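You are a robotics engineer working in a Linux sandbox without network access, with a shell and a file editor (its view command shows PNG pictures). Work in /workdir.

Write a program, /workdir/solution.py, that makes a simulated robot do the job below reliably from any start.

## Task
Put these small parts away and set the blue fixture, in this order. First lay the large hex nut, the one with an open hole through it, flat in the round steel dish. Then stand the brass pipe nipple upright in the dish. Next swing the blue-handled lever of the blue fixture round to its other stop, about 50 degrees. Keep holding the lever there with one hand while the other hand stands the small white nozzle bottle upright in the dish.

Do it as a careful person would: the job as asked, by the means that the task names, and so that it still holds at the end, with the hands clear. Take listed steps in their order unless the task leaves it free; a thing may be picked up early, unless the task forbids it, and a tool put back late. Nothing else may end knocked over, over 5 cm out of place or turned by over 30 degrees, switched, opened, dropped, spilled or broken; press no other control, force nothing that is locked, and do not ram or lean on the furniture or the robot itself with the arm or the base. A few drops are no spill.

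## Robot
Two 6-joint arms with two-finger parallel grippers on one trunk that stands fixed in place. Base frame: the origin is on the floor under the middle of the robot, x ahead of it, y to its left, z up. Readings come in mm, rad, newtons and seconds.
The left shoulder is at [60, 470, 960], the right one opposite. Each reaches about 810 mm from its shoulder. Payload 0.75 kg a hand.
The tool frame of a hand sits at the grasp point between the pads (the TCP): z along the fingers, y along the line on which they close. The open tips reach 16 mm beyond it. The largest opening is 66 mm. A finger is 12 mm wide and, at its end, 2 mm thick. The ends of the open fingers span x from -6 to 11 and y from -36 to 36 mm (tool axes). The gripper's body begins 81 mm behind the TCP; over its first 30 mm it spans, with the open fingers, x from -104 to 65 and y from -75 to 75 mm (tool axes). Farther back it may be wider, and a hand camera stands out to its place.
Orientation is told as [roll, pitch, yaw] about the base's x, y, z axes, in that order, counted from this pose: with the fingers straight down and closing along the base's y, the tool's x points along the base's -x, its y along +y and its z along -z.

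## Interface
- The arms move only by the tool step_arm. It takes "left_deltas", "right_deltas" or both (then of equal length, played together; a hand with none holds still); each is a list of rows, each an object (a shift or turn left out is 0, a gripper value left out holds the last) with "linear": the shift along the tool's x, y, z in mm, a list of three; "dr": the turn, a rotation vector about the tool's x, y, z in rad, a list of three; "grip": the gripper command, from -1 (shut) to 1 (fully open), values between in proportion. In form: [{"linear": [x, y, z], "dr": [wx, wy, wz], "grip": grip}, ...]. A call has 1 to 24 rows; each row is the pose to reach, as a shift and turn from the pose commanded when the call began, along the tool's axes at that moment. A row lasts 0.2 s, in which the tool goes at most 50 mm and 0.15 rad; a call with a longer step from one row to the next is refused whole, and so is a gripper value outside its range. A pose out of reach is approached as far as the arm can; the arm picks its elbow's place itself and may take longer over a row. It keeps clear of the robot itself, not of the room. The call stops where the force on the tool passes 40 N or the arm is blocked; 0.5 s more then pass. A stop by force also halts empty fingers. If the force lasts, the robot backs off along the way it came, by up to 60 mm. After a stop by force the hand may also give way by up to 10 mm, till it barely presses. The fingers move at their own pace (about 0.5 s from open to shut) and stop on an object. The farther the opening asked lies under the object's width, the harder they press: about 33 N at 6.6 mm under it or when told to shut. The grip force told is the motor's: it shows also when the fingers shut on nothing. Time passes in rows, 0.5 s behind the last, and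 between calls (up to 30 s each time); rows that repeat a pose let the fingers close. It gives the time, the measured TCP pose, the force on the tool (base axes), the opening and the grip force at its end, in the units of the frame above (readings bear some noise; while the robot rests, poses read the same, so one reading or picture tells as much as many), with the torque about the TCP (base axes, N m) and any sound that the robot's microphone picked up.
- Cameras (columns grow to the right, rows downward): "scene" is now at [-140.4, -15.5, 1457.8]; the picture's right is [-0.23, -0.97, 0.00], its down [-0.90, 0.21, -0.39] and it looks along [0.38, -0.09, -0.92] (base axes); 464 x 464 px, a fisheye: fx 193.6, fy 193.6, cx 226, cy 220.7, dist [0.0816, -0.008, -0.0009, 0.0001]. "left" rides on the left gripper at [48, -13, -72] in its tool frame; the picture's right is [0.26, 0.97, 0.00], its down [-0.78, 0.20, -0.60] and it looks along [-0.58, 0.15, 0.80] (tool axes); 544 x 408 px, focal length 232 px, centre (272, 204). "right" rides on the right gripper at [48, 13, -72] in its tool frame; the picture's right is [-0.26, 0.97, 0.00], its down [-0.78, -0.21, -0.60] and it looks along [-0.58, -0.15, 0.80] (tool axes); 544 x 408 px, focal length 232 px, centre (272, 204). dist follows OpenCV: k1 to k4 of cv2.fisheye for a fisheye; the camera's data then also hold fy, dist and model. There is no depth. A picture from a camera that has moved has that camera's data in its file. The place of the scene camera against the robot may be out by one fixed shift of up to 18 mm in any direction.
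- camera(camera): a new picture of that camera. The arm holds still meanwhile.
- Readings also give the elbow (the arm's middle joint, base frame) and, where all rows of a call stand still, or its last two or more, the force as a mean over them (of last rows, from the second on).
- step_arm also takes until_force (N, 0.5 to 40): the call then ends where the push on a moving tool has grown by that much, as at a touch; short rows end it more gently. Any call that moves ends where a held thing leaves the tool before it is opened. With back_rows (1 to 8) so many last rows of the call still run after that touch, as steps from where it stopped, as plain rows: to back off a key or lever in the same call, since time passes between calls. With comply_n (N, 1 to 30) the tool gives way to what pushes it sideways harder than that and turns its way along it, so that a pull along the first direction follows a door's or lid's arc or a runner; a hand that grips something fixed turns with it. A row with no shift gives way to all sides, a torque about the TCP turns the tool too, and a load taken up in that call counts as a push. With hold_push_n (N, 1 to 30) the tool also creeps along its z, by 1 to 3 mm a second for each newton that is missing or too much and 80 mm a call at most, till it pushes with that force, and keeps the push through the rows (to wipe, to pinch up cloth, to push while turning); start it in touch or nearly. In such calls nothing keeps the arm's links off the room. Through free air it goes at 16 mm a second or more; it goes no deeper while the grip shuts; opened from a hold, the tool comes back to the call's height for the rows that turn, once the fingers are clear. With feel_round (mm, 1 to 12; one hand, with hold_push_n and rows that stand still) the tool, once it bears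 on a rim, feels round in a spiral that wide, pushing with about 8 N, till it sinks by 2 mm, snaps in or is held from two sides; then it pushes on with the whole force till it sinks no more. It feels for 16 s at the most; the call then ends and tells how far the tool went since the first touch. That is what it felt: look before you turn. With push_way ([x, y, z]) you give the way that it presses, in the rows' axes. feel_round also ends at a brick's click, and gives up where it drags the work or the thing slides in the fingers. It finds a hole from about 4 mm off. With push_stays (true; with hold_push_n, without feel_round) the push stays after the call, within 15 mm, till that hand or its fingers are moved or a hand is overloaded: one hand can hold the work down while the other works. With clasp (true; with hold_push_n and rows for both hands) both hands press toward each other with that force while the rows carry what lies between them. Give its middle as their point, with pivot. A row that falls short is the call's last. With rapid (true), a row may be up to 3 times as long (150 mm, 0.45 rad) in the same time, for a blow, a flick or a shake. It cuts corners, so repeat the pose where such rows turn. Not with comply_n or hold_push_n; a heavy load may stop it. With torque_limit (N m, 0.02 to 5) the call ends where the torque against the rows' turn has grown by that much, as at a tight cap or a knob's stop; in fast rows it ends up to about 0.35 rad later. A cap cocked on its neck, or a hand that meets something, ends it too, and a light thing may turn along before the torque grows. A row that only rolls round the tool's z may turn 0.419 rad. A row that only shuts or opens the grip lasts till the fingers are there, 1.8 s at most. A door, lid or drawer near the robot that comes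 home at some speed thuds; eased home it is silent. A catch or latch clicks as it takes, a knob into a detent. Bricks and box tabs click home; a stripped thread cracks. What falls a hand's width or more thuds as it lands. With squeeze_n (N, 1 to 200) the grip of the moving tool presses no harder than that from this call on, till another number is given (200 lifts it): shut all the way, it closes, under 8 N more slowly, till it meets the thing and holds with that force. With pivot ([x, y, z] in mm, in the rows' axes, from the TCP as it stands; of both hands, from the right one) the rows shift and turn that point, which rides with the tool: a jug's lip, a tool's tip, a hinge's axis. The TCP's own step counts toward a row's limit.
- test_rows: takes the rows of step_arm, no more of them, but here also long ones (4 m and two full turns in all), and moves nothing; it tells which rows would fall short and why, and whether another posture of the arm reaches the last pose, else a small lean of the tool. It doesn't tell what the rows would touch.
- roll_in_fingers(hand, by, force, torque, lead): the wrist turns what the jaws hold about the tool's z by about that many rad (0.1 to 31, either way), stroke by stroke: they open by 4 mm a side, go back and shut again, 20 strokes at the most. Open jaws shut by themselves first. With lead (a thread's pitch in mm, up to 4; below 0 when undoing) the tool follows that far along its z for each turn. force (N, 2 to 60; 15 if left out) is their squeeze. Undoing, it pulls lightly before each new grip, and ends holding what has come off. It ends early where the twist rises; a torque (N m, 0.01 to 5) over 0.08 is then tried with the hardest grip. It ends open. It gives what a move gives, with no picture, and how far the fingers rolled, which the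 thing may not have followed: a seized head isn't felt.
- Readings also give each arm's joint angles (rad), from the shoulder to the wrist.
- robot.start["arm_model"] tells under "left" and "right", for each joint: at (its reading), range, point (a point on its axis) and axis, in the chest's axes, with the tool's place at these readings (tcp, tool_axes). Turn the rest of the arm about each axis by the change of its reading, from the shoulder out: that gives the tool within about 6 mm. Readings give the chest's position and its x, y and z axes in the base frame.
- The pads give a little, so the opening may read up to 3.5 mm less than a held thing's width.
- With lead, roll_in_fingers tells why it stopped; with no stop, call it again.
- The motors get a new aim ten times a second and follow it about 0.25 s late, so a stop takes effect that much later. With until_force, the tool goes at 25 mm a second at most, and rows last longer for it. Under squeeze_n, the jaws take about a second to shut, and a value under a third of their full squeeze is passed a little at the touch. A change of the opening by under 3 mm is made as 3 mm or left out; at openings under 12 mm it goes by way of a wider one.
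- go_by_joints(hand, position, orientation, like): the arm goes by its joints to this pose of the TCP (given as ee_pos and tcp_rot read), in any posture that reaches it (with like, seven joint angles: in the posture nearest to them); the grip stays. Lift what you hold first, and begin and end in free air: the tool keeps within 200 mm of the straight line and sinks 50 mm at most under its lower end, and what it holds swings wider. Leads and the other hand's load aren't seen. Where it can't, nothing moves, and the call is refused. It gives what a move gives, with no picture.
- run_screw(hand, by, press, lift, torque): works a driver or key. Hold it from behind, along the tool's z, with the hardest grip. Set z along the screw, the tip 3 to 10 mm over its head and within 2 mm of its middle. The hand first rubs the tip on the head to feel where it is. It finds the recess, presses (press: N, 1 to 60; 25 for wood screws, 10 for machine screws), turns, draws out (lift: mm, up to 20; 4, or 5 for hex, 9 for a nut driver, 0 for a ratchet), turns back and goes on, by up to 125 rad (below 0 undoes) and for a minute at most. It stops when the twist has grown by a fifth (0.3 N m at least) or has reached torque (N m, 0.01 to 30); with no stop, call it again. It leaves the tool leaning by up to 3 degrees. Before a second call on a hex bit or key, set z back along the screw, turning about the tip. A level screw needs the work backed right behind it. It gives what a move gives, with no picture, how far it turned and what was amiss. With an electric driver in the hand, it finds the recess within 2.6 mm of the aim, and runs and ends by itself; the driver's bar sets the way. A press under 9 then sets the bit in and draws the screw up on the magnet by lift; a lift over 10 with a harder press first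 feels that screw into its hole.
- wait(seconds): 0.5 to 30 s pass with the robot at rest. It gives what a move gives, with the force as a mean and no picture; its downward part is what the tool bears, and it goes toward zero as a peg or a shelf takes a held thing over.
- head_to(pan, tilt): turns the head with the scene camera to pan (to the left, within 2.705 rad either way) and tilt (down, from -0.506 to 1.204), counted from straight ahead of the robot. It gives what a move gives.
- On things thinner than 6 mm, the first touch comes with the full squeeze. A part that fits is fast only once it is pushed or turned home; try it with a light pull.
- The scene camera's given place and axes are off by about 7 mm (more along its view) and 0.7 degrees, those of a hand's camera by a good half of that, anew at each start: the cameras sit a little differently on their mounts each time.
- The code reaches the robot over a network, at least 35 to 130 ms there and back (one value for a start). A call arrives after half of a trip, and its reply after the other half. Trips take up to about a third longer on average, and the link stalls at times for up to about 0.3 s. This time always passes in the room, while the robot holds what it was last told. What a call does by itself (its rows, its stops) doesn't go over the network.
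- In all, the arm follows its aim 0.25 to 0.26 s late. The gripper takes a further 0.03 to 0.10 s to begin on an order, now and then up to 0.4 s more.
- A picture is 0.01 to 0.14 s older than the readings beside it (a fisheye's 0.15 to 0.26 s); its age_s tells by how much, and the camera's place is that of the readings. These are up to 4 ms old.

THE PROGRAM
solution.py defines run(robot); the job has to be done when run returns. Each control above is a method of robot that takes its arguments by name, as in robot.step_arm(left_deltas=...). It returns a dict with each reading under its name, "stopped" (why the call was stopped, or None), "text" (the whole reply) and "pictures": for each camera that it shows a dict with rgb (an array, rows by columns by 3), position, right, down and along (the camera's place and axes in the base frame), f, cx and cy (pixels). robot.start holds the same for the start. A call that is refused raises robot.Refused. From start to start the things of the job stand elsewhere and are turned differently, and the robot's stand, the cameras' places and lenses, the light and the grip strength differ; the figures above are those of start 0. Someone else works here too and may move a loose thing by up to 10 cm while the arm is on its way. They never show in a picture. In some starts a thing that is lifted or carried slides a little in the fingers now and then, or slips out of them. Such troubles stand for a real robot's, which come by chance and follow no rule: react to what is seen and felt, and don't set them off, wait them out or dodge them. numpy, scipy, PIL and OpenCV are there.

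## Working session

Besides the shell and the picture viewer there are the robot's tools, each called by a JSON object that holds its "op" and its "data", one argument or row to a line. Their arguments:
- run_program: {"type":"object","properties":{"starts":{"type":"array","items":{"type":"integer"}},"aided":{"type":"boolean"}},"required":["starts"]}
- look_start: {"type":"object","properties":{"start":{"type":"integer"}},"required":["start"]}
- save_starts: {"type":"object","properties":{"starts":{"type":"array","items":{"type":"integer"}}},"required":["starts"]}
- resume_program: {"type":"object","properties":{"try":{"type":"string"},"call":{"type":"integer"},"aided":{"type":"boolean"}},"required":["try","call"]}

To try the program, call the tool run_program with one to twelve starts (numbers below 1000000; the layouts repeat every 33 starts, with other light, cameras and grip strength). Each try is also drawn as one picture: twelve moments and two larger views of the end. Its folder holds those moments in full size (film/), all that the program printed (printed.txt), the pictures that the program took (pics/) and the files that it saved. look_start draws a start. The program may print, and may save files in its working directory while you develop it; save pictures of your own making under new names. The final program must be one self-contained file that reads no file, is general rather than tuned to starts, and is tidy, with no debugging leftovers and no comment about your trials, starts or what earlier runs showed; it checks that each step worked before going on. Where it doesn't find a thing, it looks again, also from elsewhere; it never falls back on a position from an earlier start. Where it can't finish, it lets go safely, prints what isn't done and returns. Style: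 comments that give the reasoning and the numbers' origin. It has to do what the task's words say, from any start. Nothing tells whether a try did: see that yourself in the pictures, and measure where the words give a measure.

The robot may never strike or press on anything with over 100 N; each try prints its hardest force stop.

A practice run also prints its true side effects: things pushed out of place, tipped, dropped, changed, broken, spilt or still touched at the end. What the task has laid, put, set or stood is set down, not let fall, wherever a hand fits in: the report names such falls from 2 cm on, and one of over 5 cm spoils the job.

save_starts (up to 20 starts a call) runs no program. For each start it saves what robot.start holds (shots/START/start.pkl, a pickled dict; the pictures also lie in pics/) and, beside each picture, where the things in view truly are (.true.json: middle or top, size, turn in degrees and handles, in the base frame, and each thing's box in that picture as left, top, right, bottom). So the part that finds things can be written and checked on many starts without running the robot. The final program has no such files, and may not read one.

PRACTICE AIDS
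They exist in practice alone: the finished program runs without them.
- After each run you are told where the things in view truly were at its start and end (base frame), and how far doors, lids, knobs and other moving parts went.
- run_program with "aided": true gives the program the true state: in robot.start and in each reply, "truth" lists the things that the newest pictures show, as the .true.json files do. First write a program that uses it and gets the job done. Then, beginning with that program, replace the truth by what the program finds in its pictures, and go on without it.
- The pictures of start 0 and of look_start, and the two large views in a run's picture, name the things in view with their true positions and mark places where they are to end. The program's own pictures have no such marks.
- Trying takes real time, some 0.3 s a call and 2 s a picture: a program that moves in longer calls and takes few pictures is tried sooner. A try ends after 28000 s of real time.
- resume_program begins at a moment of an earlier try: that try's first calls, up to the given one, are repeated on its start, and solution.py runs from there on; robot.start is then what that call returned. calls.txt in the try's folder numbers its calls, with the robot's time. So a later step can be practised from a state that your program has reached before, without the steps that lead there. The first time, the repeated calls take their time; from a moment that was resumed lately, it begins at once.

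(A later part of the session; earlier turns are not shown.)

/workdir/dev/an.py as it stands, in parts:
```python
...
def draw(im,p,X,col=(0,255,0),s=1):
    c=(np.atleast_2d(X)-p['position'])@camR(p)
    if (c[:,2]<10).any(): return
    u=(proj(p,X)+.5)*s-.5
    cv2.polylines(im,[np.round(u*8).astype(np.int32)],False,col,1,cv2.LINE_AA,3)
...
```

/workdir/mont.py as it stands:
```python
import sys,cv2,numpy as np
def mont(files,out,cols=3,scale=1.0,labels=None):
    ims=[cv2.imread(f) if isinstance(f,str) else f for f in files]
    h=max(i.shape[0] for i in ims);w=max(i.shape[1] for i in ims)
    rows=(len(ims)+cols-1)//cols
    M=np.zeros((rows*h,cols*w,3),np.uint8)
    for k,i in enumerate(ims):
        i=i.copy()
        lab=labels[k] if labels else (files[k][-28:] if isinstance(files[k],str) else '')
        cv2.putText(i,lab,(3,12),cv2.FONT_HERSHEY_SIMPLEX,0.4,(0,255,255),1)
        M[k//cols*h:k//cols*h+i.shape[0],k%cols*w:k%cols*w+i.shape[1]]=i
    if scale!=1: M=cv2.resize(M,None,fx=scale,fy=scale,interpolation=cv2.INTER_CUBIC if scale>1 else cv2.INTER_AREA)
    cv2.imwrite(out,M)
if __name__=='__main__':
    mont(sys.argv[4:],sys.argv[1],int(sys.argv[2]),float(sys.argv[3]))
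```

View /workdir/v/a.png

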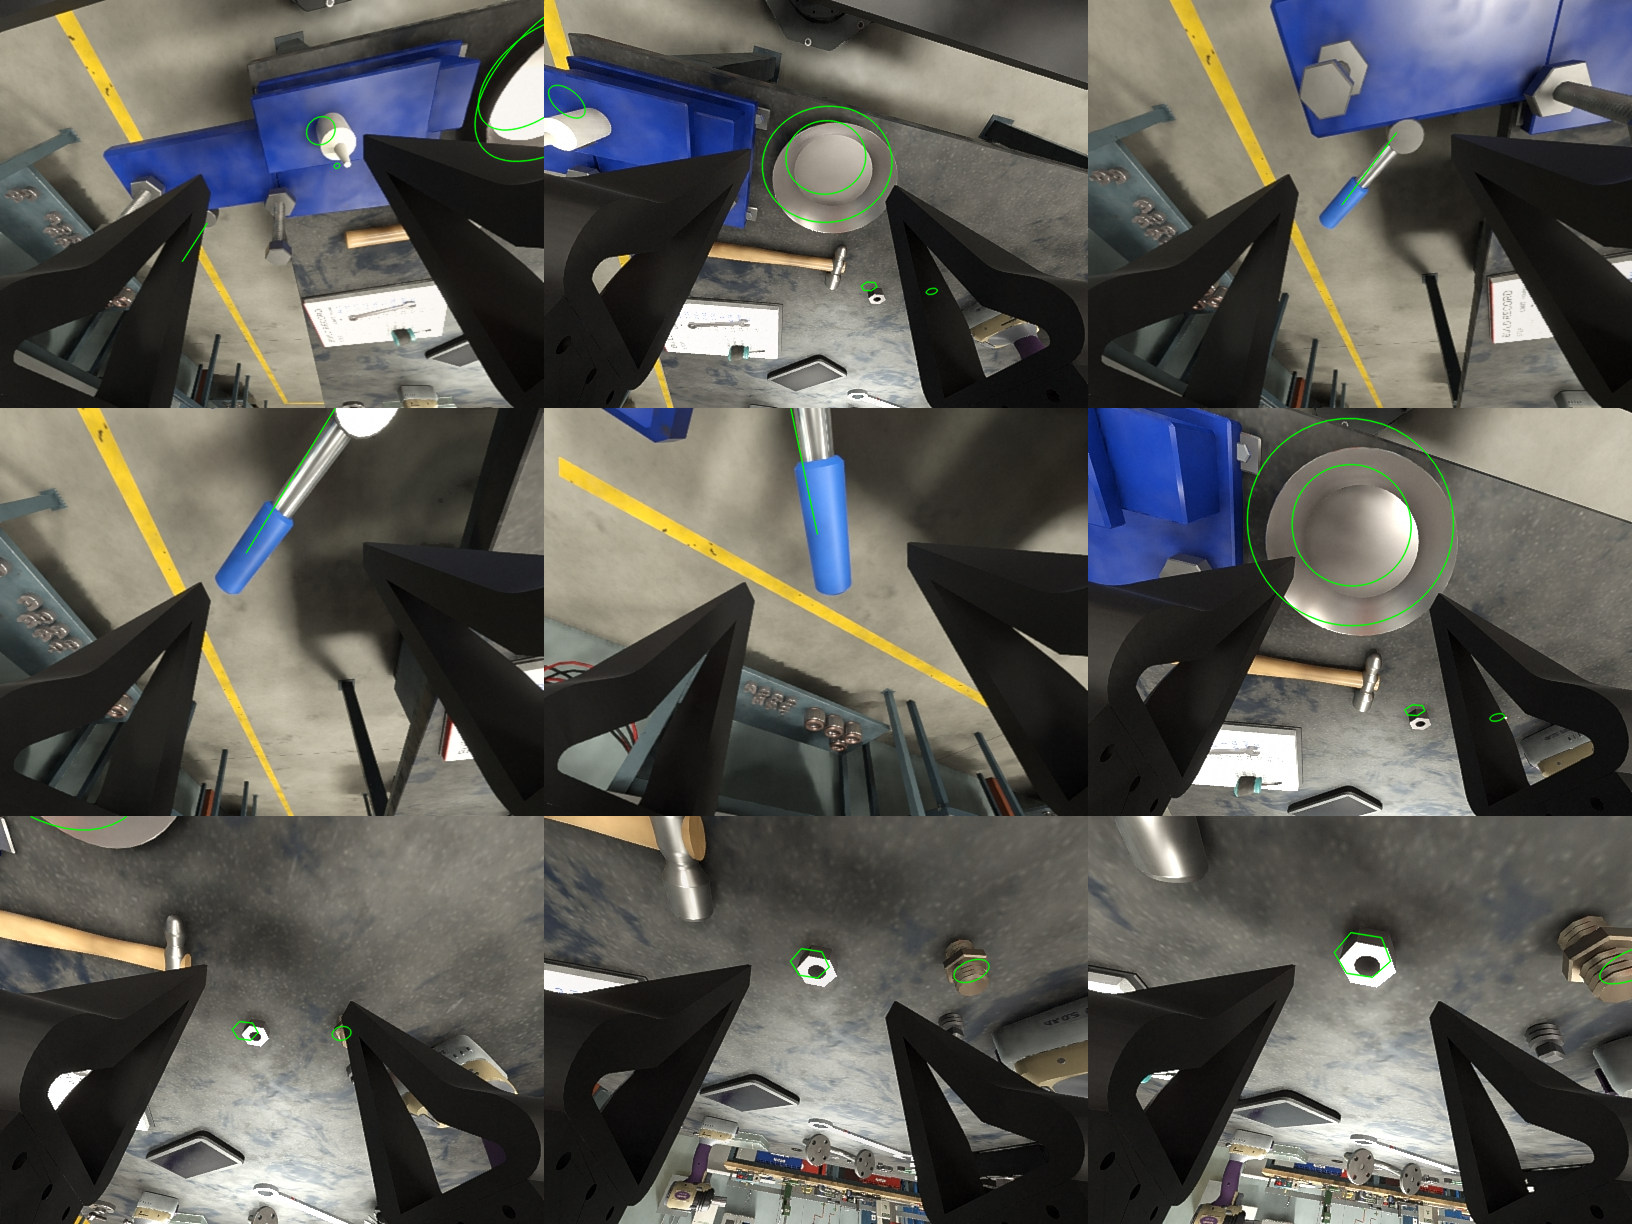

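```bash
cd /workdir; cat > dev/lib0.py <<'E'
import numpy as np, pickle, time
from scipy.spatial.transform import Rotation as Rot
R0=np.diag([-1.,1,-1])
def pose(r,h):
    return np.array(r[h+'_ee_pos'],float), Rot.from_euler('xyz',r[h+'_tcp_rot']).as_matrix()@R0
def ori(yaw=0,tilt=0,az=None):
    az=yaw if az is None else az
    ax=np.array([np.sin(az),-np.cos(az),0])
    return Rot.from_rotvec(ax*tilt).as_matrix()@Rot.from_euler('z',yaw).as_matrix()@R0
SH={'left':np.array([60.,470,960]),'right':np.array([60.,-470,960])}
def azim(h,p): return np.arctan2(p[1]-SH[h][1],p[0]-SH[h][0])
def reach(h,p,R): return np.linalg.norm(np.array(p)-199.7*R[:,2]-SH[h])
class Bot:
    def __init__(s,robot):
        s.robot=robot; s.r=robot.start; s.log=[('start',None,robot.start,None)]
        s.cmd={h:pose(s.r,h) for h in SH}
    def call(s,name,**k):
        t=time.time()
        r=getattr(s.robot,name)(**k)
        s.log.append((name,k,r,dict(s.cmd)))
        if 'left_ee_pos' in r: s.r=r
        if r.get('stopped'): print('STOP',r['stopped'])
        return r
    def move(s,h,p,R,grip=None,step=30,rs=0.1,**k):
        p0,Rc=s.cmd[h]; p=np.array(p,float)
        if reach(h,p,R)>598: print('too far',p,reach(h,p,R)); return
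        d=Rc.T@(np.array(p,float)-p0); w=Rot.from_matrix(Rc.T@R).as_rotvec()
        n=int(max(1,np.ceil(np.linalg.norm(d)/step),np.ceil(np.linalg.norm(w)/rs)))
        n=min(n,24)
        rows=[{'linear':list(d*(i+1)/n),'dr':list(w*(i+1)/n)} for i in range(n)]
        if grip is not None:
            for x in rows: x['grip']=grip
        s.cmd[h]=(p,R)
        r=s.call('step_arm',**{h+'_deltas':rows},**k)
        p1,R1=pose(r,h)
        print(len(s.log)-1,h,'cmd',np.round(p,1),'err',np.round(p1-p,1),np.round(np.degrees(Rot.from_matrix(R1@R.T).as_rotvec()),1),'F',r[h+'_force'],'w',r[h+'_width'],'t',r['t'])
        return r
    def cam(s,c): return s.call('camera',camera=c)
    def save(s):
        def cl(r):
            o={k:v for k,v in dict(r).items() if k!='pictures'}
            o['pictures']={c:dict(p) for c,p in r.get('pictures',{}).items()}
            return o
        pickle.dump([(n,k,cl(r),c) for n,k,r,c in s.log],open('log.pkl','wb'))
E
cat > dev/e2.py <<'E'
def run(robot):
    b=Bot(robot)
    try:
        T={t['name']:t for t in robot.start['truth']}
        dy=T['thread lock bottle']['centre'][1]+150
        b.call('head_to',pan=0.0,tilt=0.7)
        b.move('right',[330,-380,1120],ori(0.3)); b.cam('right')
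        b.cam('scene')
        p=b.cmd['left'][0]
        b.move('left',[280,min(p[1],330),1120],ori(-0.3))
        def L(x,y,z,tilt=0,spin=0,side=0):
            p=np.array([x,y+dy,z]); a=azim('left',p)
            R=ori(a+spin,tilt,a+side)
            while reach('left',p,R)>590:
                tilt+=0.05; R=ori(a+spin,tilt,a+side)
            b.move('left',p,R); b.cam('left')
        L(280,300,1100); L(350,300,1080); L(420,330,1060); L(480,300,1030); L(450,220,1030); L(380,150,1050); L(380,150,1000)
        L(380,150,1000,0,0.8); L(400,250,1000,0,0.8); L(400,250,1000,0,-0.8); L(420,300,1000,0,-1.5); L(420,300,1000,0,0)
        L(420,300,1000,0.5); L(520,300,1000,0.5); L(560,280,970,0.3); L(610,281,960,0.3); L(610,281,960,0.6); L(680,281,980,0.8); L(740,300,970,1.0)
        L(650,250,1000,0.7); L(520,250,1000,0.3,0,1.2); L(520,250,1000,0.3,0,-1.2); L(400,200,1060,0.4); L(350,50,1080,0.6); L(330,-40,1080,0.9); L(300,250,1100,0)
        # small steps for the dead band
        p,R=b.cmd['left']
        p=np.array([450,280+dy,1000.]); R=ori(azim('left',p))
        b.move('left',p,R)
        for d in [(0,0,-3)]*3+[(0,0,3)]*7+[(0,0,-3)]*6+[(3,0,0)]*4+[(-3,0,0)]*5+[(0,3,0)]*4+[(0,-3,0)]*5:
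            p=p+d; b.move('left',p,R)
        b.call('wait',seconds=2); print(b.r['left_ee_pos'],b.r['left_force'])
        b.cam('left')
        # the hand from the side
        b.move('left',[300,150,1130],ori(0))
        b.move('right',[300,-90,1170],ori(1.57,0.9)); b.cam('right')
        b.move('left',[300,150,1130],ori(-1.57)); b.cam('right');b.cam('scene')
    finally:
        b.save()
E
cat dev/lib0.py dev/e2.py > solution.py
```

```text
(no output)
```

{"op": "run_program", "data": {
  "starts": [0,11,22],
  "aided": true
}}

```text
start 0: the program ran to its end; ended at 97 s after 100 calls; force stops 0; side effects: none; picture: runs/004_start0/film.png
truly, at the start (base frame, mm): heavy hex nut middle [629.0, 281.0, 888.0], turned -23.0 degrees; steel sorting dish middle [374.0, 110.0, 901.0], turned -120.0 degrees; brass pipe nipple middle [576.0, 388.0, 903.0], turned -74.0 degrees; blue holding fixture swing arm middle [527.0, -408.0, 896.0], turned to 0.0 degrees (shut 0.0, open 50.0); thread lock bottle middle [340.0, -150.0, 1002.0], turned 90.0 degrees; hammer middle [565.0, 30.0, 896.0], turned 94.0 degrees
truly, at the end (base frame, mm): heavy hex nut middle [700.0, 278.0, 888.0], turned -23.0 degrees; steel sorting dish middle [374.0, 110.0, 901.0], turned -120.0 degrees; brass pipe nipple middle [576.0, 388.0, 903.0], turned -74.0 degrees; blue holding fixture swing arm middle [527.0, -408.0, 896.0], turned to 0.0 degrees (shut 0.0, open 50.0); thread lock bottle middle [340.0, -150.0, 1002.0], turned 90.0 degrees; hammer middle [565.0, 30.0, 896.0], turned 94.0 degrees
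truly, parts that move: blue holding fixture swing arm turns from 0 (shut) to 50 (open) degrees: 0 at the start, 0 to 0 on the way, 0 at the end; impact driver battery catch turns from 0 (shut) to 12 (open) degrees: -0 at the start, -0 to -0 on the way, -0 at the end
t 65.8
72 left cmd [ 450.  280. 1000.] err [0.8 0.4 4.8] [-0.8 -0.3 -0. ] F [4.2, -2.4, 6.8] w 66.1 t 66.7
73 left cmd [450. 280. 997.] err [0.7 0.4 4.8] [-0.8 -0.4 -0. ] F [2.9, -1.0, 7.5] w 66.1 t 67.5
74 left cmd [450. 280. 994.] err [0.6 0.2 5.2] [-0.9 -0.5 -0. ] F [2.2, -0.7, 6.7] w 66.1 t 68.3
75 left cmd [453. 280. 994.] err [-2.2  0.   1.9] [-0.7 -0.1 -0. ] F [-14.5, 7.6, -4.6] w 66.1 t 69.2
76 left cmd [456. 280. 994.] err [-2.5  0.1  1.4] [-0.7 -0.1 -0. ] F [-16.3, 7.2, -6.2] w 66.1 t 70.0
77 left cmd [459. 280. 994.] err [-1.8 -0.6  2.2] [-0.7 -0.1 -0. ] F [-15.7, 6.9, -5.9] w 66.1 t 70.8
78 left cmd [462. 280. 994.] err [-2.7 -0.4  1.9] [-0.7 -0.1 -0. ] F [-15.6, 7.2, -5.3] w 66.1 t 71.7
79 left cmd [459. 280. 994.] err [ 0.3 -0.3  1.8] [-0.6 -0.  -0. ] F [5.5, -3.0, 4.3] w 66.1 t 72.5
80 left cmd [456. 280. 994.] err [ 0.8  0.8 -3.1] [-0.4  0.5 -0. ] F [10.2, -4.0, 4.6] w 66.1 t 73.3
81 left cmd [453. 280. 994.] err [ 1.2  0.8 -6.5] [-0.2  1.  -0.3] F [15.0, -5.5, 3.9] w 66.1 t 74.2
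82 left cmd [450. 280. 994.] err [ 2.   0.6 -9.6] [ 0.   1.3 -0.2] F [17.0, -8.0, 3.0] w 66.1 t 75.0
83 left cmd [447. 280. 994.] err [  1.6   1.4 -11. ] [ 0.   1.5 -0.1] F [18.6, -8.1, 2.4] w 66.1 t 75.8
84 left cmd [447. 283. 994.] err [  1.1  -1.4 -11.1] [ 0.   1.5 -0.1] F [16.2, -9.1, 2.1] w 66.1 t 76.7
85 left cmd [447. 286. 994.] err [  1.2  -1.6 -10.2] [ 0.1  1.4 -0. ] F [18.8, -10.3, 2.0] w 66.1 t 77.5
86 left cmd [447. 289. 994.] err [  1.   -1.8 -10.6] [ 0.1  1.4 -0. ] F [17.7, -8.4, 0.9] w 66.1 t 78.3
87 left cmd [447. 292. 994.] err [  0.8  -1.3 -11.3] [ 0.1  1.5 -0. ] F [18.0, -8.9, 1.8] w 66.1 t 79.2
88 left cmd [447. 289. 994.] err [  0.6   1.4 -11.2] [ 0.1  1.5 -0. ] F [12.5, -4.1, -1.0] w 66.1 t 80.1
89 left cmd [447. 286. 994.] err [ -0.9   1.3 -11. ] [ 0.1  1.4 -0.1] F [-0.5, 0.7, -6.3] w 66.1 t 80.9
90 left cmd [447. 283. 994.] err [-0.4  1.3 -8.1] [-0.1  1.2 -0.2] F [-5.4, 4.1, -8.0] w 66.1 t 81.8
91 left cmd [447. 280. 994.] err [-0.5  1.7 -6.5] [-0.3  0.9 -0.1] F [-6.6, 4.1, -6.9] w 66.1 t 82.7
92 left cmd [447. 277. 994.] err [-1.   1.9 -5.6] [-0.3  0.7 -0.1] F [-7.2, 4.4, -6.7] w 66.1 t 83.5
[446.2, 278.4, 989.4] [-6.0, 3.5, -5.1]
95 left cmd [ 300.  150. 1130.] err [ 0.6  2.7 -0.3] [-0.5  0.  -0.2] F [-7.8, 10.1, -9.8] w 66.1 t 88.5
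96 right cmd [ 300.  -90. 1170.] err [-1.1 -4.5  0. ] [-0.5  0.  -0.3] F [-8.3, -8.8, -7.2] w 66.1 t 92.3
98 left cmd [ 300.  150. 1130.] err [-0.7  2.5  3.1] [-0.4 -0.1  0.5] F [-4.6, 4.6, -2.8] w 66.1 t 96.3

start 11: the program ran to its end; ended at 92 s after 100 calls; force stops 0; side effects: none; picture: runs/004_start11/film.png
truly, at the start (base frame, mm): heavy hex nut middle [563.0, 384.0, 888.0], turned -125.0 degrees; steel sorting dish middle [365.0, 101.0, 901.0], turned -92.0 degrees; brass pipe nipple middle [741.0, 315.0, 903.0], turned -10.0 degrees; blue holding fixture swing arm middle [527.0, -408.0, 896.0], turned to 0.0 degrees (shut 0.0, open 50.0); thread lock bottle middle [340.0, -150.0, 1002.0], turned 90.0 degrees; hammer middle [565.0, 30.0, 896.0], turned 94.0 degrees
truly, at the end (base frame, mm): heavy hex nut middle [563.0, 384.0, 888.0], turned -125.0 degrees; steel sorting dish middle [365.0, 101.0, 901.0], turned -92.0 degrees; brass pipe nipple middle [741.0, 315.0, 903.0], turned -10.0 degrees; blue holding fixture swing arm middle [527.0, -408.0, 896.0], turned to 0.0 degrees (shut 0.0, open 50.0); thread lock bottle middle [340.0, -150.0, 1002.0], turned 90.0 degrees; hammer middle [565.0, 30.0, 896.0], turned 94.0 degrees
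truly, parts that move: blue holding fixture swing arm turns from 0 (shut) to 50 (open) degrees: 0 at the start, 0 to 0 on the way, 0 at the end; impact driver trigger slides from 0 (shut) to 6 (open) mm: -0 at the start, -0 to -0 on the way, -0 at the end; impact driver socket turns from 0 (shut) to 360 (open) degrees: 0 at the start, 0 to 0 on the way, 0 at the end; impact driver battery catch turns from 0 (shut) to 12 (open) degrees: -0 at the start, -0 to -0 on the way, -0 at the end
eft cmd [ 450.  280. 1000.] err [-0.4 -0.8  3.7] [-0.8 -0.1 -0. ] F [3.1, -2.4, 5.6] w 66.0 t 63.8
73 left cmd [450. 280. 997.] err [ 0.2 -1.   4.9] [-1.  -0.4 -0. ] F [3.8, -2.1, 6.9] w 66.0 t 64.5
74 left cmd [450. 280. 994.] err [-0.2 -0.9  5.2] [-0.9 -0.3 -0. ] F [3.3, -0.5, 7.0] w 66.0 t 65.3
75 left cmd [453. 280. 994.] err [-3.1 -0.9  3. ] [-0.8 -0.1 -0. ] F [-9.5, 3.2, -1.4] w 66.0 t 66.1
76 left cmd [456. 280. 994.] err [-3.1 -0.7  0.7] [-0.7  0.   0.1] F [-16.6, 7.7, -5.5] w 66.0 t 66.9
77 left cmd [459. 280. 994.] err [-2.9 -0.7  1. ] [-0.8 -0.1  0.1] F [-17.3, 7.6, -6.1] w 66.0 t 67.7
78 left cmd [462. 280. 994.] err [-2.9 -0.9  0.4] [-0.7  0.   0.1] F [-16.5, 7.7, -7.1] w 66.0 t 68.5
79 left cmd [459. 280. 994.] err [ 0.2 -0.9  0.3] [-0.7  0.   0.1] F [4.9, -2.6, 4.6] w 66.0 t 69.3
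80 left cmd [456. 280. 994.] err [ 1.8 -0.2 -2.1] [-0.6  0.4  0.1] F [11.7, -5.2, 5.0] w 66.0 t 70.0
81 left cmd [453. 280. 994.] err [ 1.7  0.4 -6.6] [-0.3  0.9  0.1] F [15.4, -5.9, 4.8] w 66.0 t 70.8
82 left cmd [450. 280. 994.] err [  1.6   0.4 -10.3] [-0.1  1.4  0.1] F [20.1, -8.2, 3.2] w 66.0 t 71.6
83 left cmd [447. 280. 994.] err [  2.2   0.6 -10.6] [-0.1  1.4  0.1] F [19.4, -8.7, 2.3] w 66.0 t 72.4
84 left cmd [447. 283. 994.] err [  0.4  -1.8 -10.8] [-0.1  1.4  0.1] F [18.3, -9.4, 3.5] w 66.0 t 73.2
85 left cmd [447. 286. 994.] err [  0.   -1.7 -10.8] [-0.1  1.4  0.1] F [17.9, -8.7, 3.3] w 66.0 t 74.0
86 left cmd [447. 289. 994.] err [  0.8  -2.1 -11. ] [-0.1  1.4  0.1] F [18.2, -9.2, 2.4] w 66.0 t 74.8
87 left cmd [447. 292. 994.] err [  0.4  -2.7 -10.7] [-0.1  1.4  0.1] F [17.6, -9.6, 2.6] w 66.0 t 75.6
88 left cmd [447. 289. 994.] err [  0.2   0.7 -10.4] [-0.1  1.4  0.1] F [12.6, -5.1, -0.4] w 66.0 t 76.4
89 left cmd [447. 286. 994.] err [ -0.8   1.8 -10.4] [-0.1  1.4  0.1] F [-2.4, 2.2, -6.9] w 66.0 t 77.2
90 left cmd [447. 283. 994.] err [-1.5  2.  -9.5] [-0.2  1.2  0.1] F [-4.5, 3.3, -8.2] w 66.0 t 77.9
91 left cmd [447. 280. 994.] err [-0.8  2.3 -7.4] [-0.3  0.9  0.1] F [-7.4, 3.6, -7.0] w 66.0 t 78.7
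92 left cmd [447. 277. 994.] err [-1.6  1.9 -5.3] [-0.4  0.8  0.1] F [-8.5, 5.6, -6.4] w 66.0 t 79.5
[445.8, 278.4, 989.3] [-7.7, 5.1, -5.1]
95 left cmd [ 300.  150. 1130.] err [-0.1  2.7 -0.2] [-0.4  0.1 -0.1] F [-8.1, 12.3, -12.0] w 66.0 t 84.4
96 right cmd [ 300.  -90. 1170.] err [-1.1 -4.9 -1.6] [-0.6  0.1 -0.1] F [-8.2, -9.1, -8.1] w 66.0 t 88.1
98 left cmd [ 300.  150. 1130.] err [-0.8  1.1  3.1] [-0.5 -0.   0.2] F [-5.0, 6.3, -3.0] w 66.0 t 92.0

start 22: the program ran to its end; ended at 100 s after 100 calls; force stops 0; side effects: none; picture: runs/004_start22/film.png
truly, at the start (base frame, mm): heavy hex nut middle [553.0, 343.0, 888.0], turned 152.0 degrees; steel sorting dish middle [385.0, 311.0, 901.0], turned 2.0 degrees; brass pipe nipple middle [718.0, 357.0, 903.0], turned -89.0 degrees; blue holding fixture swing arm middle [528.0, -358.0, 896.0], turned to 0.0 degrees (shut 0.0, open 50.0); thread lock bottle middle [340.0, -100.0, 1002.0], turned 90.0 degrees; hammer middle [565.0, 80.0, 896.0], turned 94.0 degrees
truly, at the end (base frame, mm): heavy hex nut middle [553.0, 343.0, 888.0], turned 152.0 degrees; steel sorting dish middle [385.0, 311.0, 901.0], turned 2.0 degrees; brass pipe nipple middle [718.0, 357.0, 903.0], turned -89.0 degrees; blue holding fixture swing arm middle [528.0, -358.0, 896.0], turned to 0.0 degrees (shut 0.0, open 50.0); thread lock bottle middle [340.0, -100.0, 1002.0], turned 90.0 degrees; hammer middle [565.0, 80.0, 896.0], turned 94.0 degrees
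truly, parts that move: blue holding fixture swing arm turns from 0 (shut) to 50 (open) degrees: 0 at the start, 0 to 0 on the way, 0 at the end; impact driver trigger slides from 0 (shut) to 6 (open) mm: -0 at the start, -0 to -0 on the way, -0 at the end; impact driver socket turns from 0 (shut) to 360 (open) degrees: 0 at the start, 0 to 0 on the way, 0 at the end; impact driver battery catch turns from 0 (shut) to 12 (open) degrees: -0 at the start, -0 to -0 on the way, -0 at the end
8
72 left cmd [ 450.  330. 1000.] err [ 0.7 -0.9  1.8] [-0.8  0.5 -0.1] F [5.0, -2.2, 5.3] w 65.9 t 69.7
73 left cmd [450. 330. 997.] err [ 0.1 -0.6  1.2] [-0.8  0.5  0. ] F [5.1, -2.7, 4.9] w 65.9 t 70.5
74 left cmd [450. 330. 994.] err [ 0.6 -0.6  2.3] [-0.8  0.4  0. ] F [3.9, -2.1, 6.0] w 65.9 t 71.4
75 left cmd [453. 330. 994.] err [-2.4 -0.6  1.9] [-0.8  0.4  0. ] F [-8.3, 3.7, -0.2] w 65.9 t 72.2
76 left cmd [456. 330. 994.] err [-2.5 -0.4  0.8] [-0.8  0.4  0. ] F [-14.7, 3.8, -4.5] w 65.9 t 73.0
77 left cmd [459. 330. 994.] err [-2.3 -0.8  0.3] [-0.8  0.3  0. ] F [-14.7, 4.2, -5.1] w 65.9 t 73.9
78 left cmd [462. 330. 994.] err [-2.4 -0.8  1. ] [-0.9  0.3 -0. ] F [-15.7, 3.5, -4.7] w 65.9 t 74.7
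79 left cmd [459. 330. 994.] err [ 1.  -0.9  1.2] [-0.9  0.3 -0. ] F [-6.2, 0.8, -1.5] w 65.9 t 75.6
80 left cmd [456. 330. 994.] err [ 2.6 -0.2 -0.8] [-0.8  0.6 -0.1] F [6.6, -2.4, 3.8] w 65.9 t 76.5
81 left cmd [453. 330. 994.] err [ 2.2  0.3 -4.9] [-0.5  1.3 -0. ] F [12.4, -3.4, 3.6] w 65.9 t 77.3
82 left cmd [450. 330. 994.] err [ 2.2  0.6 -9.9] [-0.3  1.8  0. ] F [16.1, -5.4, 2.2] w 65.9 t 78.2
83 left cmd [447. 330. 994.] err [ 1.9  0.6 -9.8] [-0.3  1.9  0.1] F [18.3, -5.8, 2.4] w 65.9 t 79.0
84 left cmd [447. 333. 994.] err [  1.   -1.9 -11.1] [-0.2  2.   0.1] F [17.6, -7.1, 2.6] w 65.9 t 79.8
85 left cmd [447. 336. 994.] err [  0.1  -2.1 -11.5] [-0.2  2.  -0. ] F [16.6, -6.2, 2.0] w 65.9 t 80.7
86 left cmd [447. 339. 994.] err [  0.6  -2.5 -12.2] [-0.3  1.9 -0.1] F [17.4, -6.6, 1.7] w 65.9 t 81.5
87 left cmd [447. 342. 994.] err [  0.7  -2.5 -11.8] [-0.3  1.9 -0.1] F [17.7, -6.4, 1.8] w 65.9 t 82.4
88 left cmd [447. 339. 994.] err [  0.6   0.3 -11.7] [-0.3  1.9 -0.1] F [9.4, -1.5, -0.8] w 65.9 t 83.2
89 left cmd [447. 336. 994.] err [ -0.1   1.  -11.5] [-0.3  1.9 -0.1] F [4.1, 0.6, -2.5] w 65.9 t 84.1
90 left cmd [447. 333. 994.] err [ -1.1   1.1 -11.2] [-0.3  1.8 -0.1] F [3.9, 0.4, -4.7] w 65.9 t 85.0
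91 left cmd [447. 330. 994.] err [-0.6  1.  -9.3] [-0.4  1.5  0. ] F [-3.2, 2.6, -6.8] w 65.9 t 85.9
92 left cmd [447. 327. 994.] err [-1.1  1.1 -7.7] [-0.5  1.4  0. ] F [-4.8, 1.7, -7.4] w 65.9 t 86.8
[446.1, 327.5, 986.8] [-2.7, 2.0, -5.2]
95 left cmd [ 300.  150. 1130.] err [-0.4  4.   3. ] [-0.5 -0.2  0.2] F [-9.4, 13.4, -11.6] w 65.9 t 92.0
96 right cmd [ 300.  -90. 1170.] err [-3.7 -7.2  2.2] [-0.1 -0.1 -0.3] F [-6.8, -8.4, -6.6] w 65.9 t 95.8
98 left cmd [ 300.  150. 1130.] err [-0.6  2.3  4.4] [-0.6 -0.2  0.6] F [-4.5, 4.9, -2.2] w 65.9 t 99.8
```

```bash
cd /workdir; cat > dev/kin.py <<'E'
import numpy as np
from scipy.spatial.transform import Rotation as Rot
SH={'left':np.array([60.,470,960]),'right':np.array([60.,-470,960])}
L1=np.hypot(59.55,300); A1=np.arctan2(59.55,300); L2=300.; L3=199.7
def Rx(a): c,s=np.cos(a),np.sin(a); return np.array([[1,0,0],[0,c,-s],[0,s,c]])
def Ry(a): c,s=np.cos(a),np.sin(a); return np.array([[c,0,s],[0,1,0],[-s,0,c]])
def Rz(a): c,s=np.cos(a),np.sin(a); return np.array([[c,-s,0],[s,c,0],[0,0,1]])
# canonical joints: waist(+z), shoulder, elbow, roll(+along forearm), pitch, spin(+tool z)
def fk(h,q):
    A=Rz(q[0]); E=SH[h]+A@Ry(q[1]+A1)@[0,0,L1]
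    B=A@Ry(q[1]+q[2]); W=E+B[:,2]*L2
    R=B@Rz(q[3])@Ry(q[4])@Rz(q[5])
    return W+L3*R[:,2],R,E,W
def ik(h,p,R):
    w=p-L3*R[:,2]-SH[h]; d=np.linalg.norm(w)
    q0=np.arctan2(w[1],w[0]); el=np.arctan2(np.hypot(w[0],w[1]),w[2])
    c=np.clip((d*d-L1*L1-L2*L2)/(2*L1*L2),-1,1); b=np.arccos(c)
    a=el-np.arctan2(L2*np.sin(b),L1+L2*np.cos(b))
    q1=a-A1; q2=b+A1
    M=(Rz(q0)@Ry(q1+q2)).T@R
    return np.array([q0,q1,q2,np.arctan2(M[1,2],M[0,2]),np.arccos(np.clip(M[2,2],-1,1)),np.arctan2(M[2,1],-M[2,0])])
SG={'left':np.array([-1,1,1,-1,1,-1]),'right':np.array([1,1,1,1,1,1])}
def qread(r,h): return np.array(r[h+'_joint angles'])[[0,1,3,4,5,6]]*SG[h]
E
cat > dev/a2.py <<'E'
from an import *
from kin import *
np.set_printoptions(precision=1,suppress=True,linewidth=200)
log=pickle.load(open('/workdir/runs/004_start0/log.pkl','rb'))
for h in SH:
    r=log[0][2]; p,R=pose(r,h); print(np.round(1000*(ik(h,p,R)-qread(r,h))), fk(h,qread(r,h))[0]-p)
h='left'; qp=None
for i,(n,k,r,c) in enumerate(log):
    if n=='step_arm' and 'left_deltas' in k:
        qc=ik(h,*c[h]); q=qread(r,h); p,R=pose(r,h)
        print(i,'q',np.round(q*57.3),'dcmd',np.round(1000*(qc-qp)) if qp is not None else '','err',np.round(1000*(q-qc)),'fk',fk(h,q)[0]-p)
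        qp=qc
E
cd dev; python3 a2.py | cut -c1-190
```

```text
[-1. -1. -0.  0. -1. -1.] [ 0.2  0.3 -0.4]
[ 1. -1.  1. -1. -1.  1.] [ 0.2 -0.2 -0. ]
5 q [-61.  26.  43.  -0. 112. -45.] dcmd  err [ 3. 18. -3. -2.  4. -8.] fk [-0.1  0.3 -0.2]
6 q [-38. -14.  98.  -0.  97.  -0.] dcmd [ 412. -692.  960.    0. -267.  769.] err [-0. 13. -8. -7.  7. -2.] fk [-0.3  0.1  0. ]
8 q [-30.  -6.  92.  -0.  93.   0.] dcmd [ 128.  185. -124.    0.  -62.   -0.] err [ -1. -20.  16.  -7.   6.   7.] fk [0.2 0.1 0.2]
10 q [-21.   4.  85.  -1.  91.   1.] dcmd [ 159.  166. -134.    0.  -33.    0.] err [  6. -20.  18. -14.   0.  10.] fk [-0.  -0.6 -0. ]
12 q [-21.  18.  71.  -1.  91.   0.] dcmd [ -14.  238. -234.    0.   -4.    0.] err [ 10. -14.  17. -16.  -2.   7.] fk [-0.5  0.2  0.1]
14 q [-32.  20.  67.  -1.  92.   1.] dcmd [-185.   39.  -60.    0.   21.    0.] err [ 13. -14.   7. -12.   1.   9.] fk [-0.2 -0.7  0.4]
16 q [-45.  20.  67.  -0.  95.   0.] dcmd [-215.  -38.   -9.    0.   47.    0.] err [ 7. 24.  8. -7. -4.  5.] fk [0.5 0.5 0.5]
18 q [-45.  20.  76.  -0.  86.   0.] dcmd [   0.   -0.  167.    0. -167.    0.] err [ 3. 21. -4. -5.  6.  5.] fk [ 0.2 -0.3  0.4]
20 q [-45.  20.  76.  -0.  85. -45.] dcmd [   0.    0.    0.    0.    0. -800.] err [ 3. 17.  5. -7.  1.  9.] fk [ 0.1 -0.3  0.6]
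22 q [-33.  11.  89.  -1.  81. -45.] dcmd [ 211. -163.  235.    0.  -72.   -0.] err [  2.  21.  -4. -10.   3.   6.] fk [-0.   0.1 -0.1]
24 q [-33.  10.  89.  -1.  81.  46.] dcmd [   0.    0.    0.    0.    0. 1600.] err [ 5. 16.  1. -9. -1. -1.] fk [ 0.2 -0.4  0.6]
26 q [-25.  10.  91.  -1.  81.  86.] dcmd [133. -23.  31.   0.  -8. 700.] err [  1.  25.  -4. -10.  -1.  -3.] fk [0.3 0.3 0. ]
28 q [-25.   9.  91.  -1.  81.   1.] dcmd [    0.     0.     0.     0.     0. -1500.] err [  6.  18.   3. -14.  -1.  21.] fk [-0.3  0.3  0.4]
30 q [-25.  -7. 115.  -1.  44.   1.] dcmd [   0. -287.  430.    0. -643.    0.] err [  6.  19.  -7. -21.   9.  17.] fk [ 0.  -0.2  0.6]
32 q [-20.   8.  96.  -1.  47.   1.] dcmd [  87.  292. -353.   -0.   61.    0.] err [  7. -16.  19. -24.  -1.  19.] fk [-0.1  0.6 -0.5]
34 q [-20.  24.  75.  -1.  63.   1.] dcmd [  -9.  282. -369.   -0.  287.   -0.] err [  7. -16.  16. -17.  -6.  12.] fk [0.6 0.4 0.9]
36 q [-19.  35.  59.  -1.  69.   1.] dcmd [  32.  190. -285.   -0.   95.   -0.] err [  3. -11.  14. -17.  -1.  10.] fk [ 0.   0.3 -0.8]
38 q [-19.  27.  80.  -1.  41.   1.] dcmd [  -0. -187.  403.    0. -516.    0.] err [  3.  37. -11. -23.  17.  12.] fk [-0.2 -0.1  0.5]
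40 q [-17.  32.  70.  -1.  33.   1.] dcmd [  35.  133. -202.    0. -130.   -0.] err [  5.  -8.  13. -24.   9.  17.] fk [ 0.2  1.  -0.6]
42 q [-14.  41.  63.  -1.  20.   1.] dcmd [  51.  146. -117.   -0. -228.    0.] err [ -1.   1.  -3. -23.  21.  10.] fk [ 0.1  0.4 -0.4]
44 q [-20.  33.  66.  -2.  43.   1.] dcmd [-112. -182.   66.    0.  416.   -0.] err [  8.  41.  -8. -28.   1.  17.] fk [-0.  -0.   0.2]
46 q [-31.  29.  65.  16.  83.  -7.] dcmd [-201.  -49.  -46.  291.  720. -130.] err [ 12.  29.  13. -15. -14.  13.] fk [ 0.3 -0.2 -0.2]
48 q [-19.  28.  64. -17.  84.   7.] dcmd [ 224.    0.    0. -582.    0.  261.] err [ 2. 16.  5. -2.  2. -1.] fk [-0.1  0.2  0.1]
50 q [-38.   1.  94.  -1.  64.   1.] dcmd [-337. -490.  521.  291. -356. -130.] err [ 13.  19.  -3. -21.   6.  16.] fk [0.  0.4 0.2]
52 q [-55.   6.  84.  -0.  55.   0.] dcmd [-295.  138. -177.    0. -161.    0.] err [  6. -23.  15.  -3.   8.   2.] fk [-0.4  0.   0.1]
54 q [-62.  11.  85.  -0.  32.   0.] dcmd [-117.   88.   15.    0. -404.   -0.] err [  4. -18.   4.  -2.   8.   5.] fk [ 0.2  0.4 -0.3]
56 q [-42.  -6.  90.  -1.  96.  -0.] dcmd [ 342. -323.   85.   -0. 1137.    0.] err [  2.   9.   5.  -9. -11.  -0.] fk [-0.3  0.2  0.2]
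58 q [-26.  14.  82.  -1.  84.   1.] dcmd [ 289.  370. -138.    0. -232.   -0.] err [ -1. -18.  14. -10.   5.  12.] fk [0.1 0.1 0.1]
59 q [-26.  14.  82.  -1.  83.   0.] dcmd [  0.   1.   8.   0. -10.  -0.] err [ -1. -15.   3. -10.   5.   7.] fk [-0.2  0.  -0.3]
60 q [-26.  14.  82.  -1.  83.   0.] dcmd [ 0.  1.  8.  0. -9.  0.] err [  1. -14.  -5. -10.   5.   7.] fk [-0.3  0.2  0.3]
61 q [-26.  15.  83.  -1.  82.   0.] dcmd [ 0.  1.  8.  0. -9. -0.] err [  3. -13.  -6. -10.   5.   7.] fk [ 0.2  0.5 -0.1]
62 q [-26.  15.  83.  -1.  82.   0.] dcmd [ 0. -1. -8.  0.  9.  0.] err [  3. -12.   2. -10.  -4.   7.] fk [0.4 0.3 0.3]
63 q [-26.  15.  83.  -1.  83.   0.] dcmd [ 0. -1. -8.  0.  9. -0.] err [  3. -10.  10. -10.  -5.   7.] fk [-0.1 -0.1  0.2]
64 q [-26.  15.  82.  -1.  83.   0.] dcmd [ 0. -1. -8.  0. 10.  0.] err [  3.  -7.  12. -10.  -4.   7.] fk [-0.4 -0.1 -0.5]
65 q [-26.  15.  82.  -1.  84.   0.] dcmd [ 0. -1. -8.  0. 10. -0.] err [  3.  -6.  13. -10.  -7.   7.] fk [-0.4  0.1 -0.7]
66 q [-26.  15.  81.  -1.  84.   0.] dcmd [ 0. -1. -9.  0. 10.  0.] err [  4.  -5.  16. -10.  -7.   7.] fk [-0.2  0.2 -0.8]
67 q [-26.  15.  81.  -1.  85.   0.] dcmd [ 0. -1. -9.  0. 10. -0.] err [  4.  -4.  14. -10.  -7.   7.] fk [-0.3 -0.2 -0.4]
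68 q [-26.  15.  81.  -1.  85.   0.] dcmd [ 0. -1. -9.  0. 10.  0.] err [  4.  -3.  18. -10.  -9.   7.] fk [-0.3 -0.4 -0.5]
69 q [-26.  15.  80.  -1.  85.   0.] dcmd [  0.   1.   9.   0. -10.  -0.] err [  6.  -4.   7. -10.   0.   7.] fk [ 0.3  0.2 -0.1]
70 q [-26.  15.  80.  -1.  85.   0.] dcmd [  0.   1.   9.   0. -10.   0.] err [  6.  -5.  -2. -10.   2.   7.] fk [ 0.1  0.3 -0.1]
71 q [-26.  15.  81.  -1.  84.   0.] dcmd [  0.   1.   9.   0. -10.  -0.] err [  6.  -6.  -8. -10.   4.   7.] fk [ 0.1  0.3 -0.3]
72 q [-26.  15.  81.  -1.  84.   0.] dcmd [  0.   1.   8.   0. -10.   0.] err [  6.  -7.  -6. -10.   3.   7.] fk [0.1 0.  0.2]
73 q [-26.  15.  82.  -1.  83.   0.] dcmd [  0.   1.   8.   0. -10.  -0.] err [  6.  -8.  -4. -10.   0.   7.] fk [ 0.1  0.1 -0.1]
74 q [-26.  15.  82.  -1.  82.   0.] dcmd [ 0.  1.  8.  0. -9.  0.] err [  4. -10.  -3. -10.   1.   7.] fk [-0.5 -0.4 -0.1]
75 q [-26.  15.  82.  -1.  82.   0.] dcmd [  3.   9. -14.   0.   4.   3.] err [  1. -11.  11. -10.  -5.   4.] fk [-0.1 -0.5 -0.3]
76 q [-25.  16.  82.  -1.  83.   1.] dcmd [  3.   9. -14.   0.   4.   3.] err [  2. -13.  13. -10.  -6.   4.] fk [-0.2  0.1  0.4]
77 q [-25.  16.  81.  -1.  83.   1.] dcmd [  3.   9. -14.   0.   5.   3.] err [  1. -11.   8. -10.  -3.   5.] fk [-0.3  0.1  0. ]
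78 q [-25.  17.  80.  -1.  83.   1.] dcmd [  3.   9. -14.   0.   5.   3.] err [  2. -13.  12. -10.  -5.   4.] fk [-0.   0.2  0.2]
79 q [-25.  17.  80.  -1.  83.   1.] dcmd [-3. -9. 14.  0. -5. -3.] err [  4.  -4.  -2. -10.  -0.   7.] fk [-0.   0.1  0.3]
80 q [-25.  17.  81.  -1.  83.   1.] dcmd [-3. -9. 14.  0. -5. -3.] err [  7.   6.   1. -10.  -1.  10.] fk [-0.3  0.3  0.2]
81 q [-25.  17.  82.  -1.  83.   1.] dcmd [-3. -9. 14.  0. -4. -3.] err [  7.  15.  -0. -10.   1.  13.] fk [-0.3  0.1  0. ]
82 q [-25.  17.  82.  -1.  82.   1.] dcmd [-3. -9. 14.  0. -4. -3.] err [  8.  24.  -3. -10.  -1.  14.] fk [ 0.2  0.2 -0.1]
83 q [-26.  16.  83.  -1.  82.   1.] dcmd [-3. -9. 13.  0. -4. -3.] err [  9.  26.   1. -10.  -2.  13.] fk [ 0.1  0.1 -0.2]
84 q [-26.  16.  83.  -1.  82.   1.] dcmd [ 6. -4.  6.  0. -2.  6.] err [  3.  28.  -2. -10.  -2.   7.] fk [ 0.1  0.1 -0.4]
85 q [-25.  16.  84.  -1.  82.   1.] dcmd [ 6. -4.  6.  0. -2.  6.] err [  2.  27.  -5. -10.   0.   6.] fk [ 0.1 -0.3 -0.1]
86 q [-25.  16.  84.  -1.  82.   1.] dcmd [ 6. -4.  6.  0. -2.  6.] err [  1.  28.  -2. -10.   1.   5.] fk [-0.5  0.1 -0.6]
87 q [-25.  15.  85.  -1.  82.   2.] dcmd [ 6. -4.  6.  0. -2.  6.] err [  3.  27.   1. -10.  -1.   6.] fk [-0.3  0.3 -0.4]
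88 q [-25.  15.  85.  -1.  82.   2.] dcmd [-6.  4. -6.  0.  2. -6.] err [  8.  21.   7. -10.  -3.  12.] fk [-0.3  0.3  0.4]
89 q [-25.  15.  85.  -1.  82.   1.] dcmd [-6.  4. -6.  0.  2. -6.] err [  8.  16.  13. -10.  -5.  11.] fk [-0.1  0.7  0.2]
90 q [-25.  15.  84.  -1.  82.   1.] dcmd [-6.  4. -6.  0.  2. -6.] err [  7.  12.   8. -10.  -3.  13.] fk [-0.1  0.1  0.5]
91 q [-26.  15.  84.  -1.  82.   1.] dcmd [-6.  4. -6.  0.  2. -6.] err [  7.   8.  10. -10.  -5.  12.] fk [-0.  -0.1  0.4]
92 q [-26.  15.  83.  -1.  82.   0.] dcmd [-6.  5. -7.  0.  2. -6.] err [  7.   3.  12. -10.  -7.  11.] fk [ 0.  -0.4  0.7]
95 q [-53.  10.  64.  -0. 106. -52.] dcmd [-465.  -82. -342.    0.  424. -918.] err [  7. -12.  19.  -5. -12.  11.] fk [-0.2 -0.1 -0.2]
98 q [-53.  10.  63.  -0. 107.  37.] dcmd [   0.    0.    0.    0.    0. 1570.] err [  4. -11.   5.  -2.   2.  -6.] fk [0.  0.6 0.1]
```

```bash
cd /workdir; ls runs/004_start0/pics | tail -8; python3 mont.py v/a.png 3 1 $(ls runs/004_start0/pics/*.png | tail -3) $(ls runs/004_start22/pics/*.png | tail -3)
```

```text
108_left.json
108_left.png
112_right.json
112_right.png
114_right.json
114_right.png
115_scene.json
115_scene.png
```

View /workdir/v/a.png

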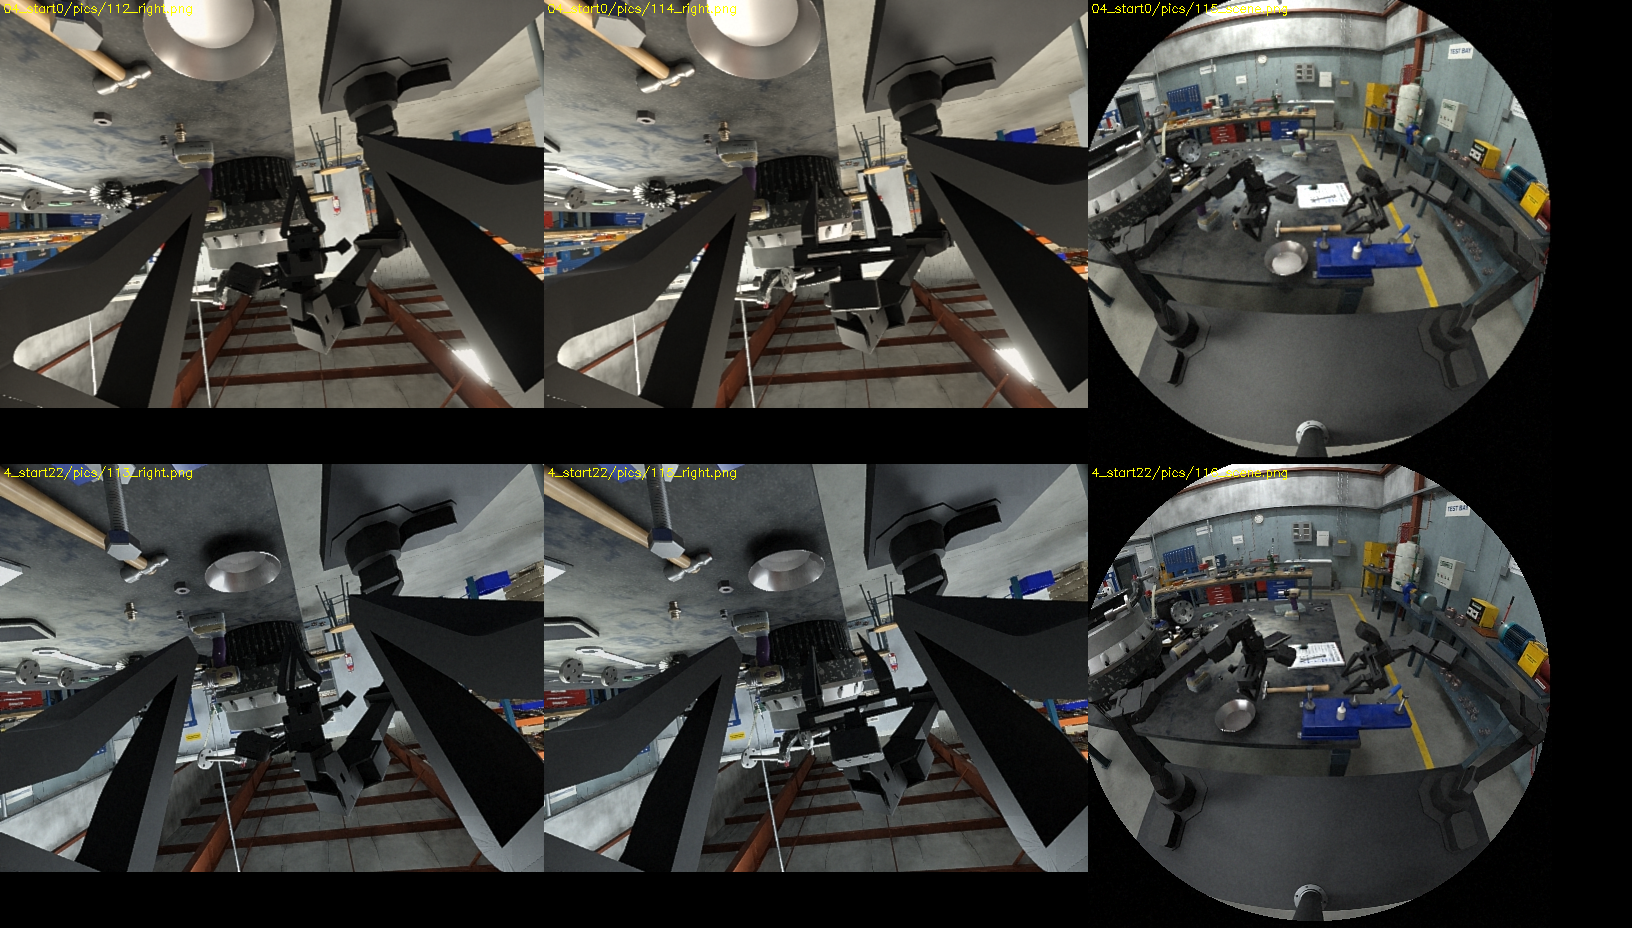

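```bash
cd /workdir; cat > dev/a3.py <<'E'
from an import *
ims=[]
for run in ['004_start0','004_start11']:
    log=pickle.load(open(f'/workdir/runs/{run}/log.pkl','rb'))
    last=None
    for i,(n,k,r,c) in enumerate(log):
        if 'left_ee_pos' in r: last=r
        if i>90 and 'right' in r['pictures']:
            p=r['pictures']['right']; P,R=pose(last,'left'); s=4
            im=(255*(p['rgb'][...,::-1]/255.)**0.5).astype(np.uint8)
            im=cv2.resize(im,None,fx=s,fy=s,interpolation=cv2.INTER_CUBIC)
            for z in range(20,-201,-20):
                draw(im,p,P+np.array([[-100,0,z],[100,0,z]])@R.T if i<98 else P+np.array([[0,-100,z],[0,100,z]])@R.T,(0,255,0) if z else (0,0,255),s)
            for x in range(-100,101,20):
                draw(im,p,P+np.array([[x,0,20],[x,0,-200]])@R.T if i<98 else P+np.array([[0,x,20],[0,x,-200]])@R.T,(0,255,0) if x else (0,0,255),s)
            ims.append(im[150*s:370*s,200*s:400*s][::-1,::-1])
mont(ims[:2],'/workdir/v/a.png',2)
E
cd dev; python3 a3.py
```

```text
(no output)
```

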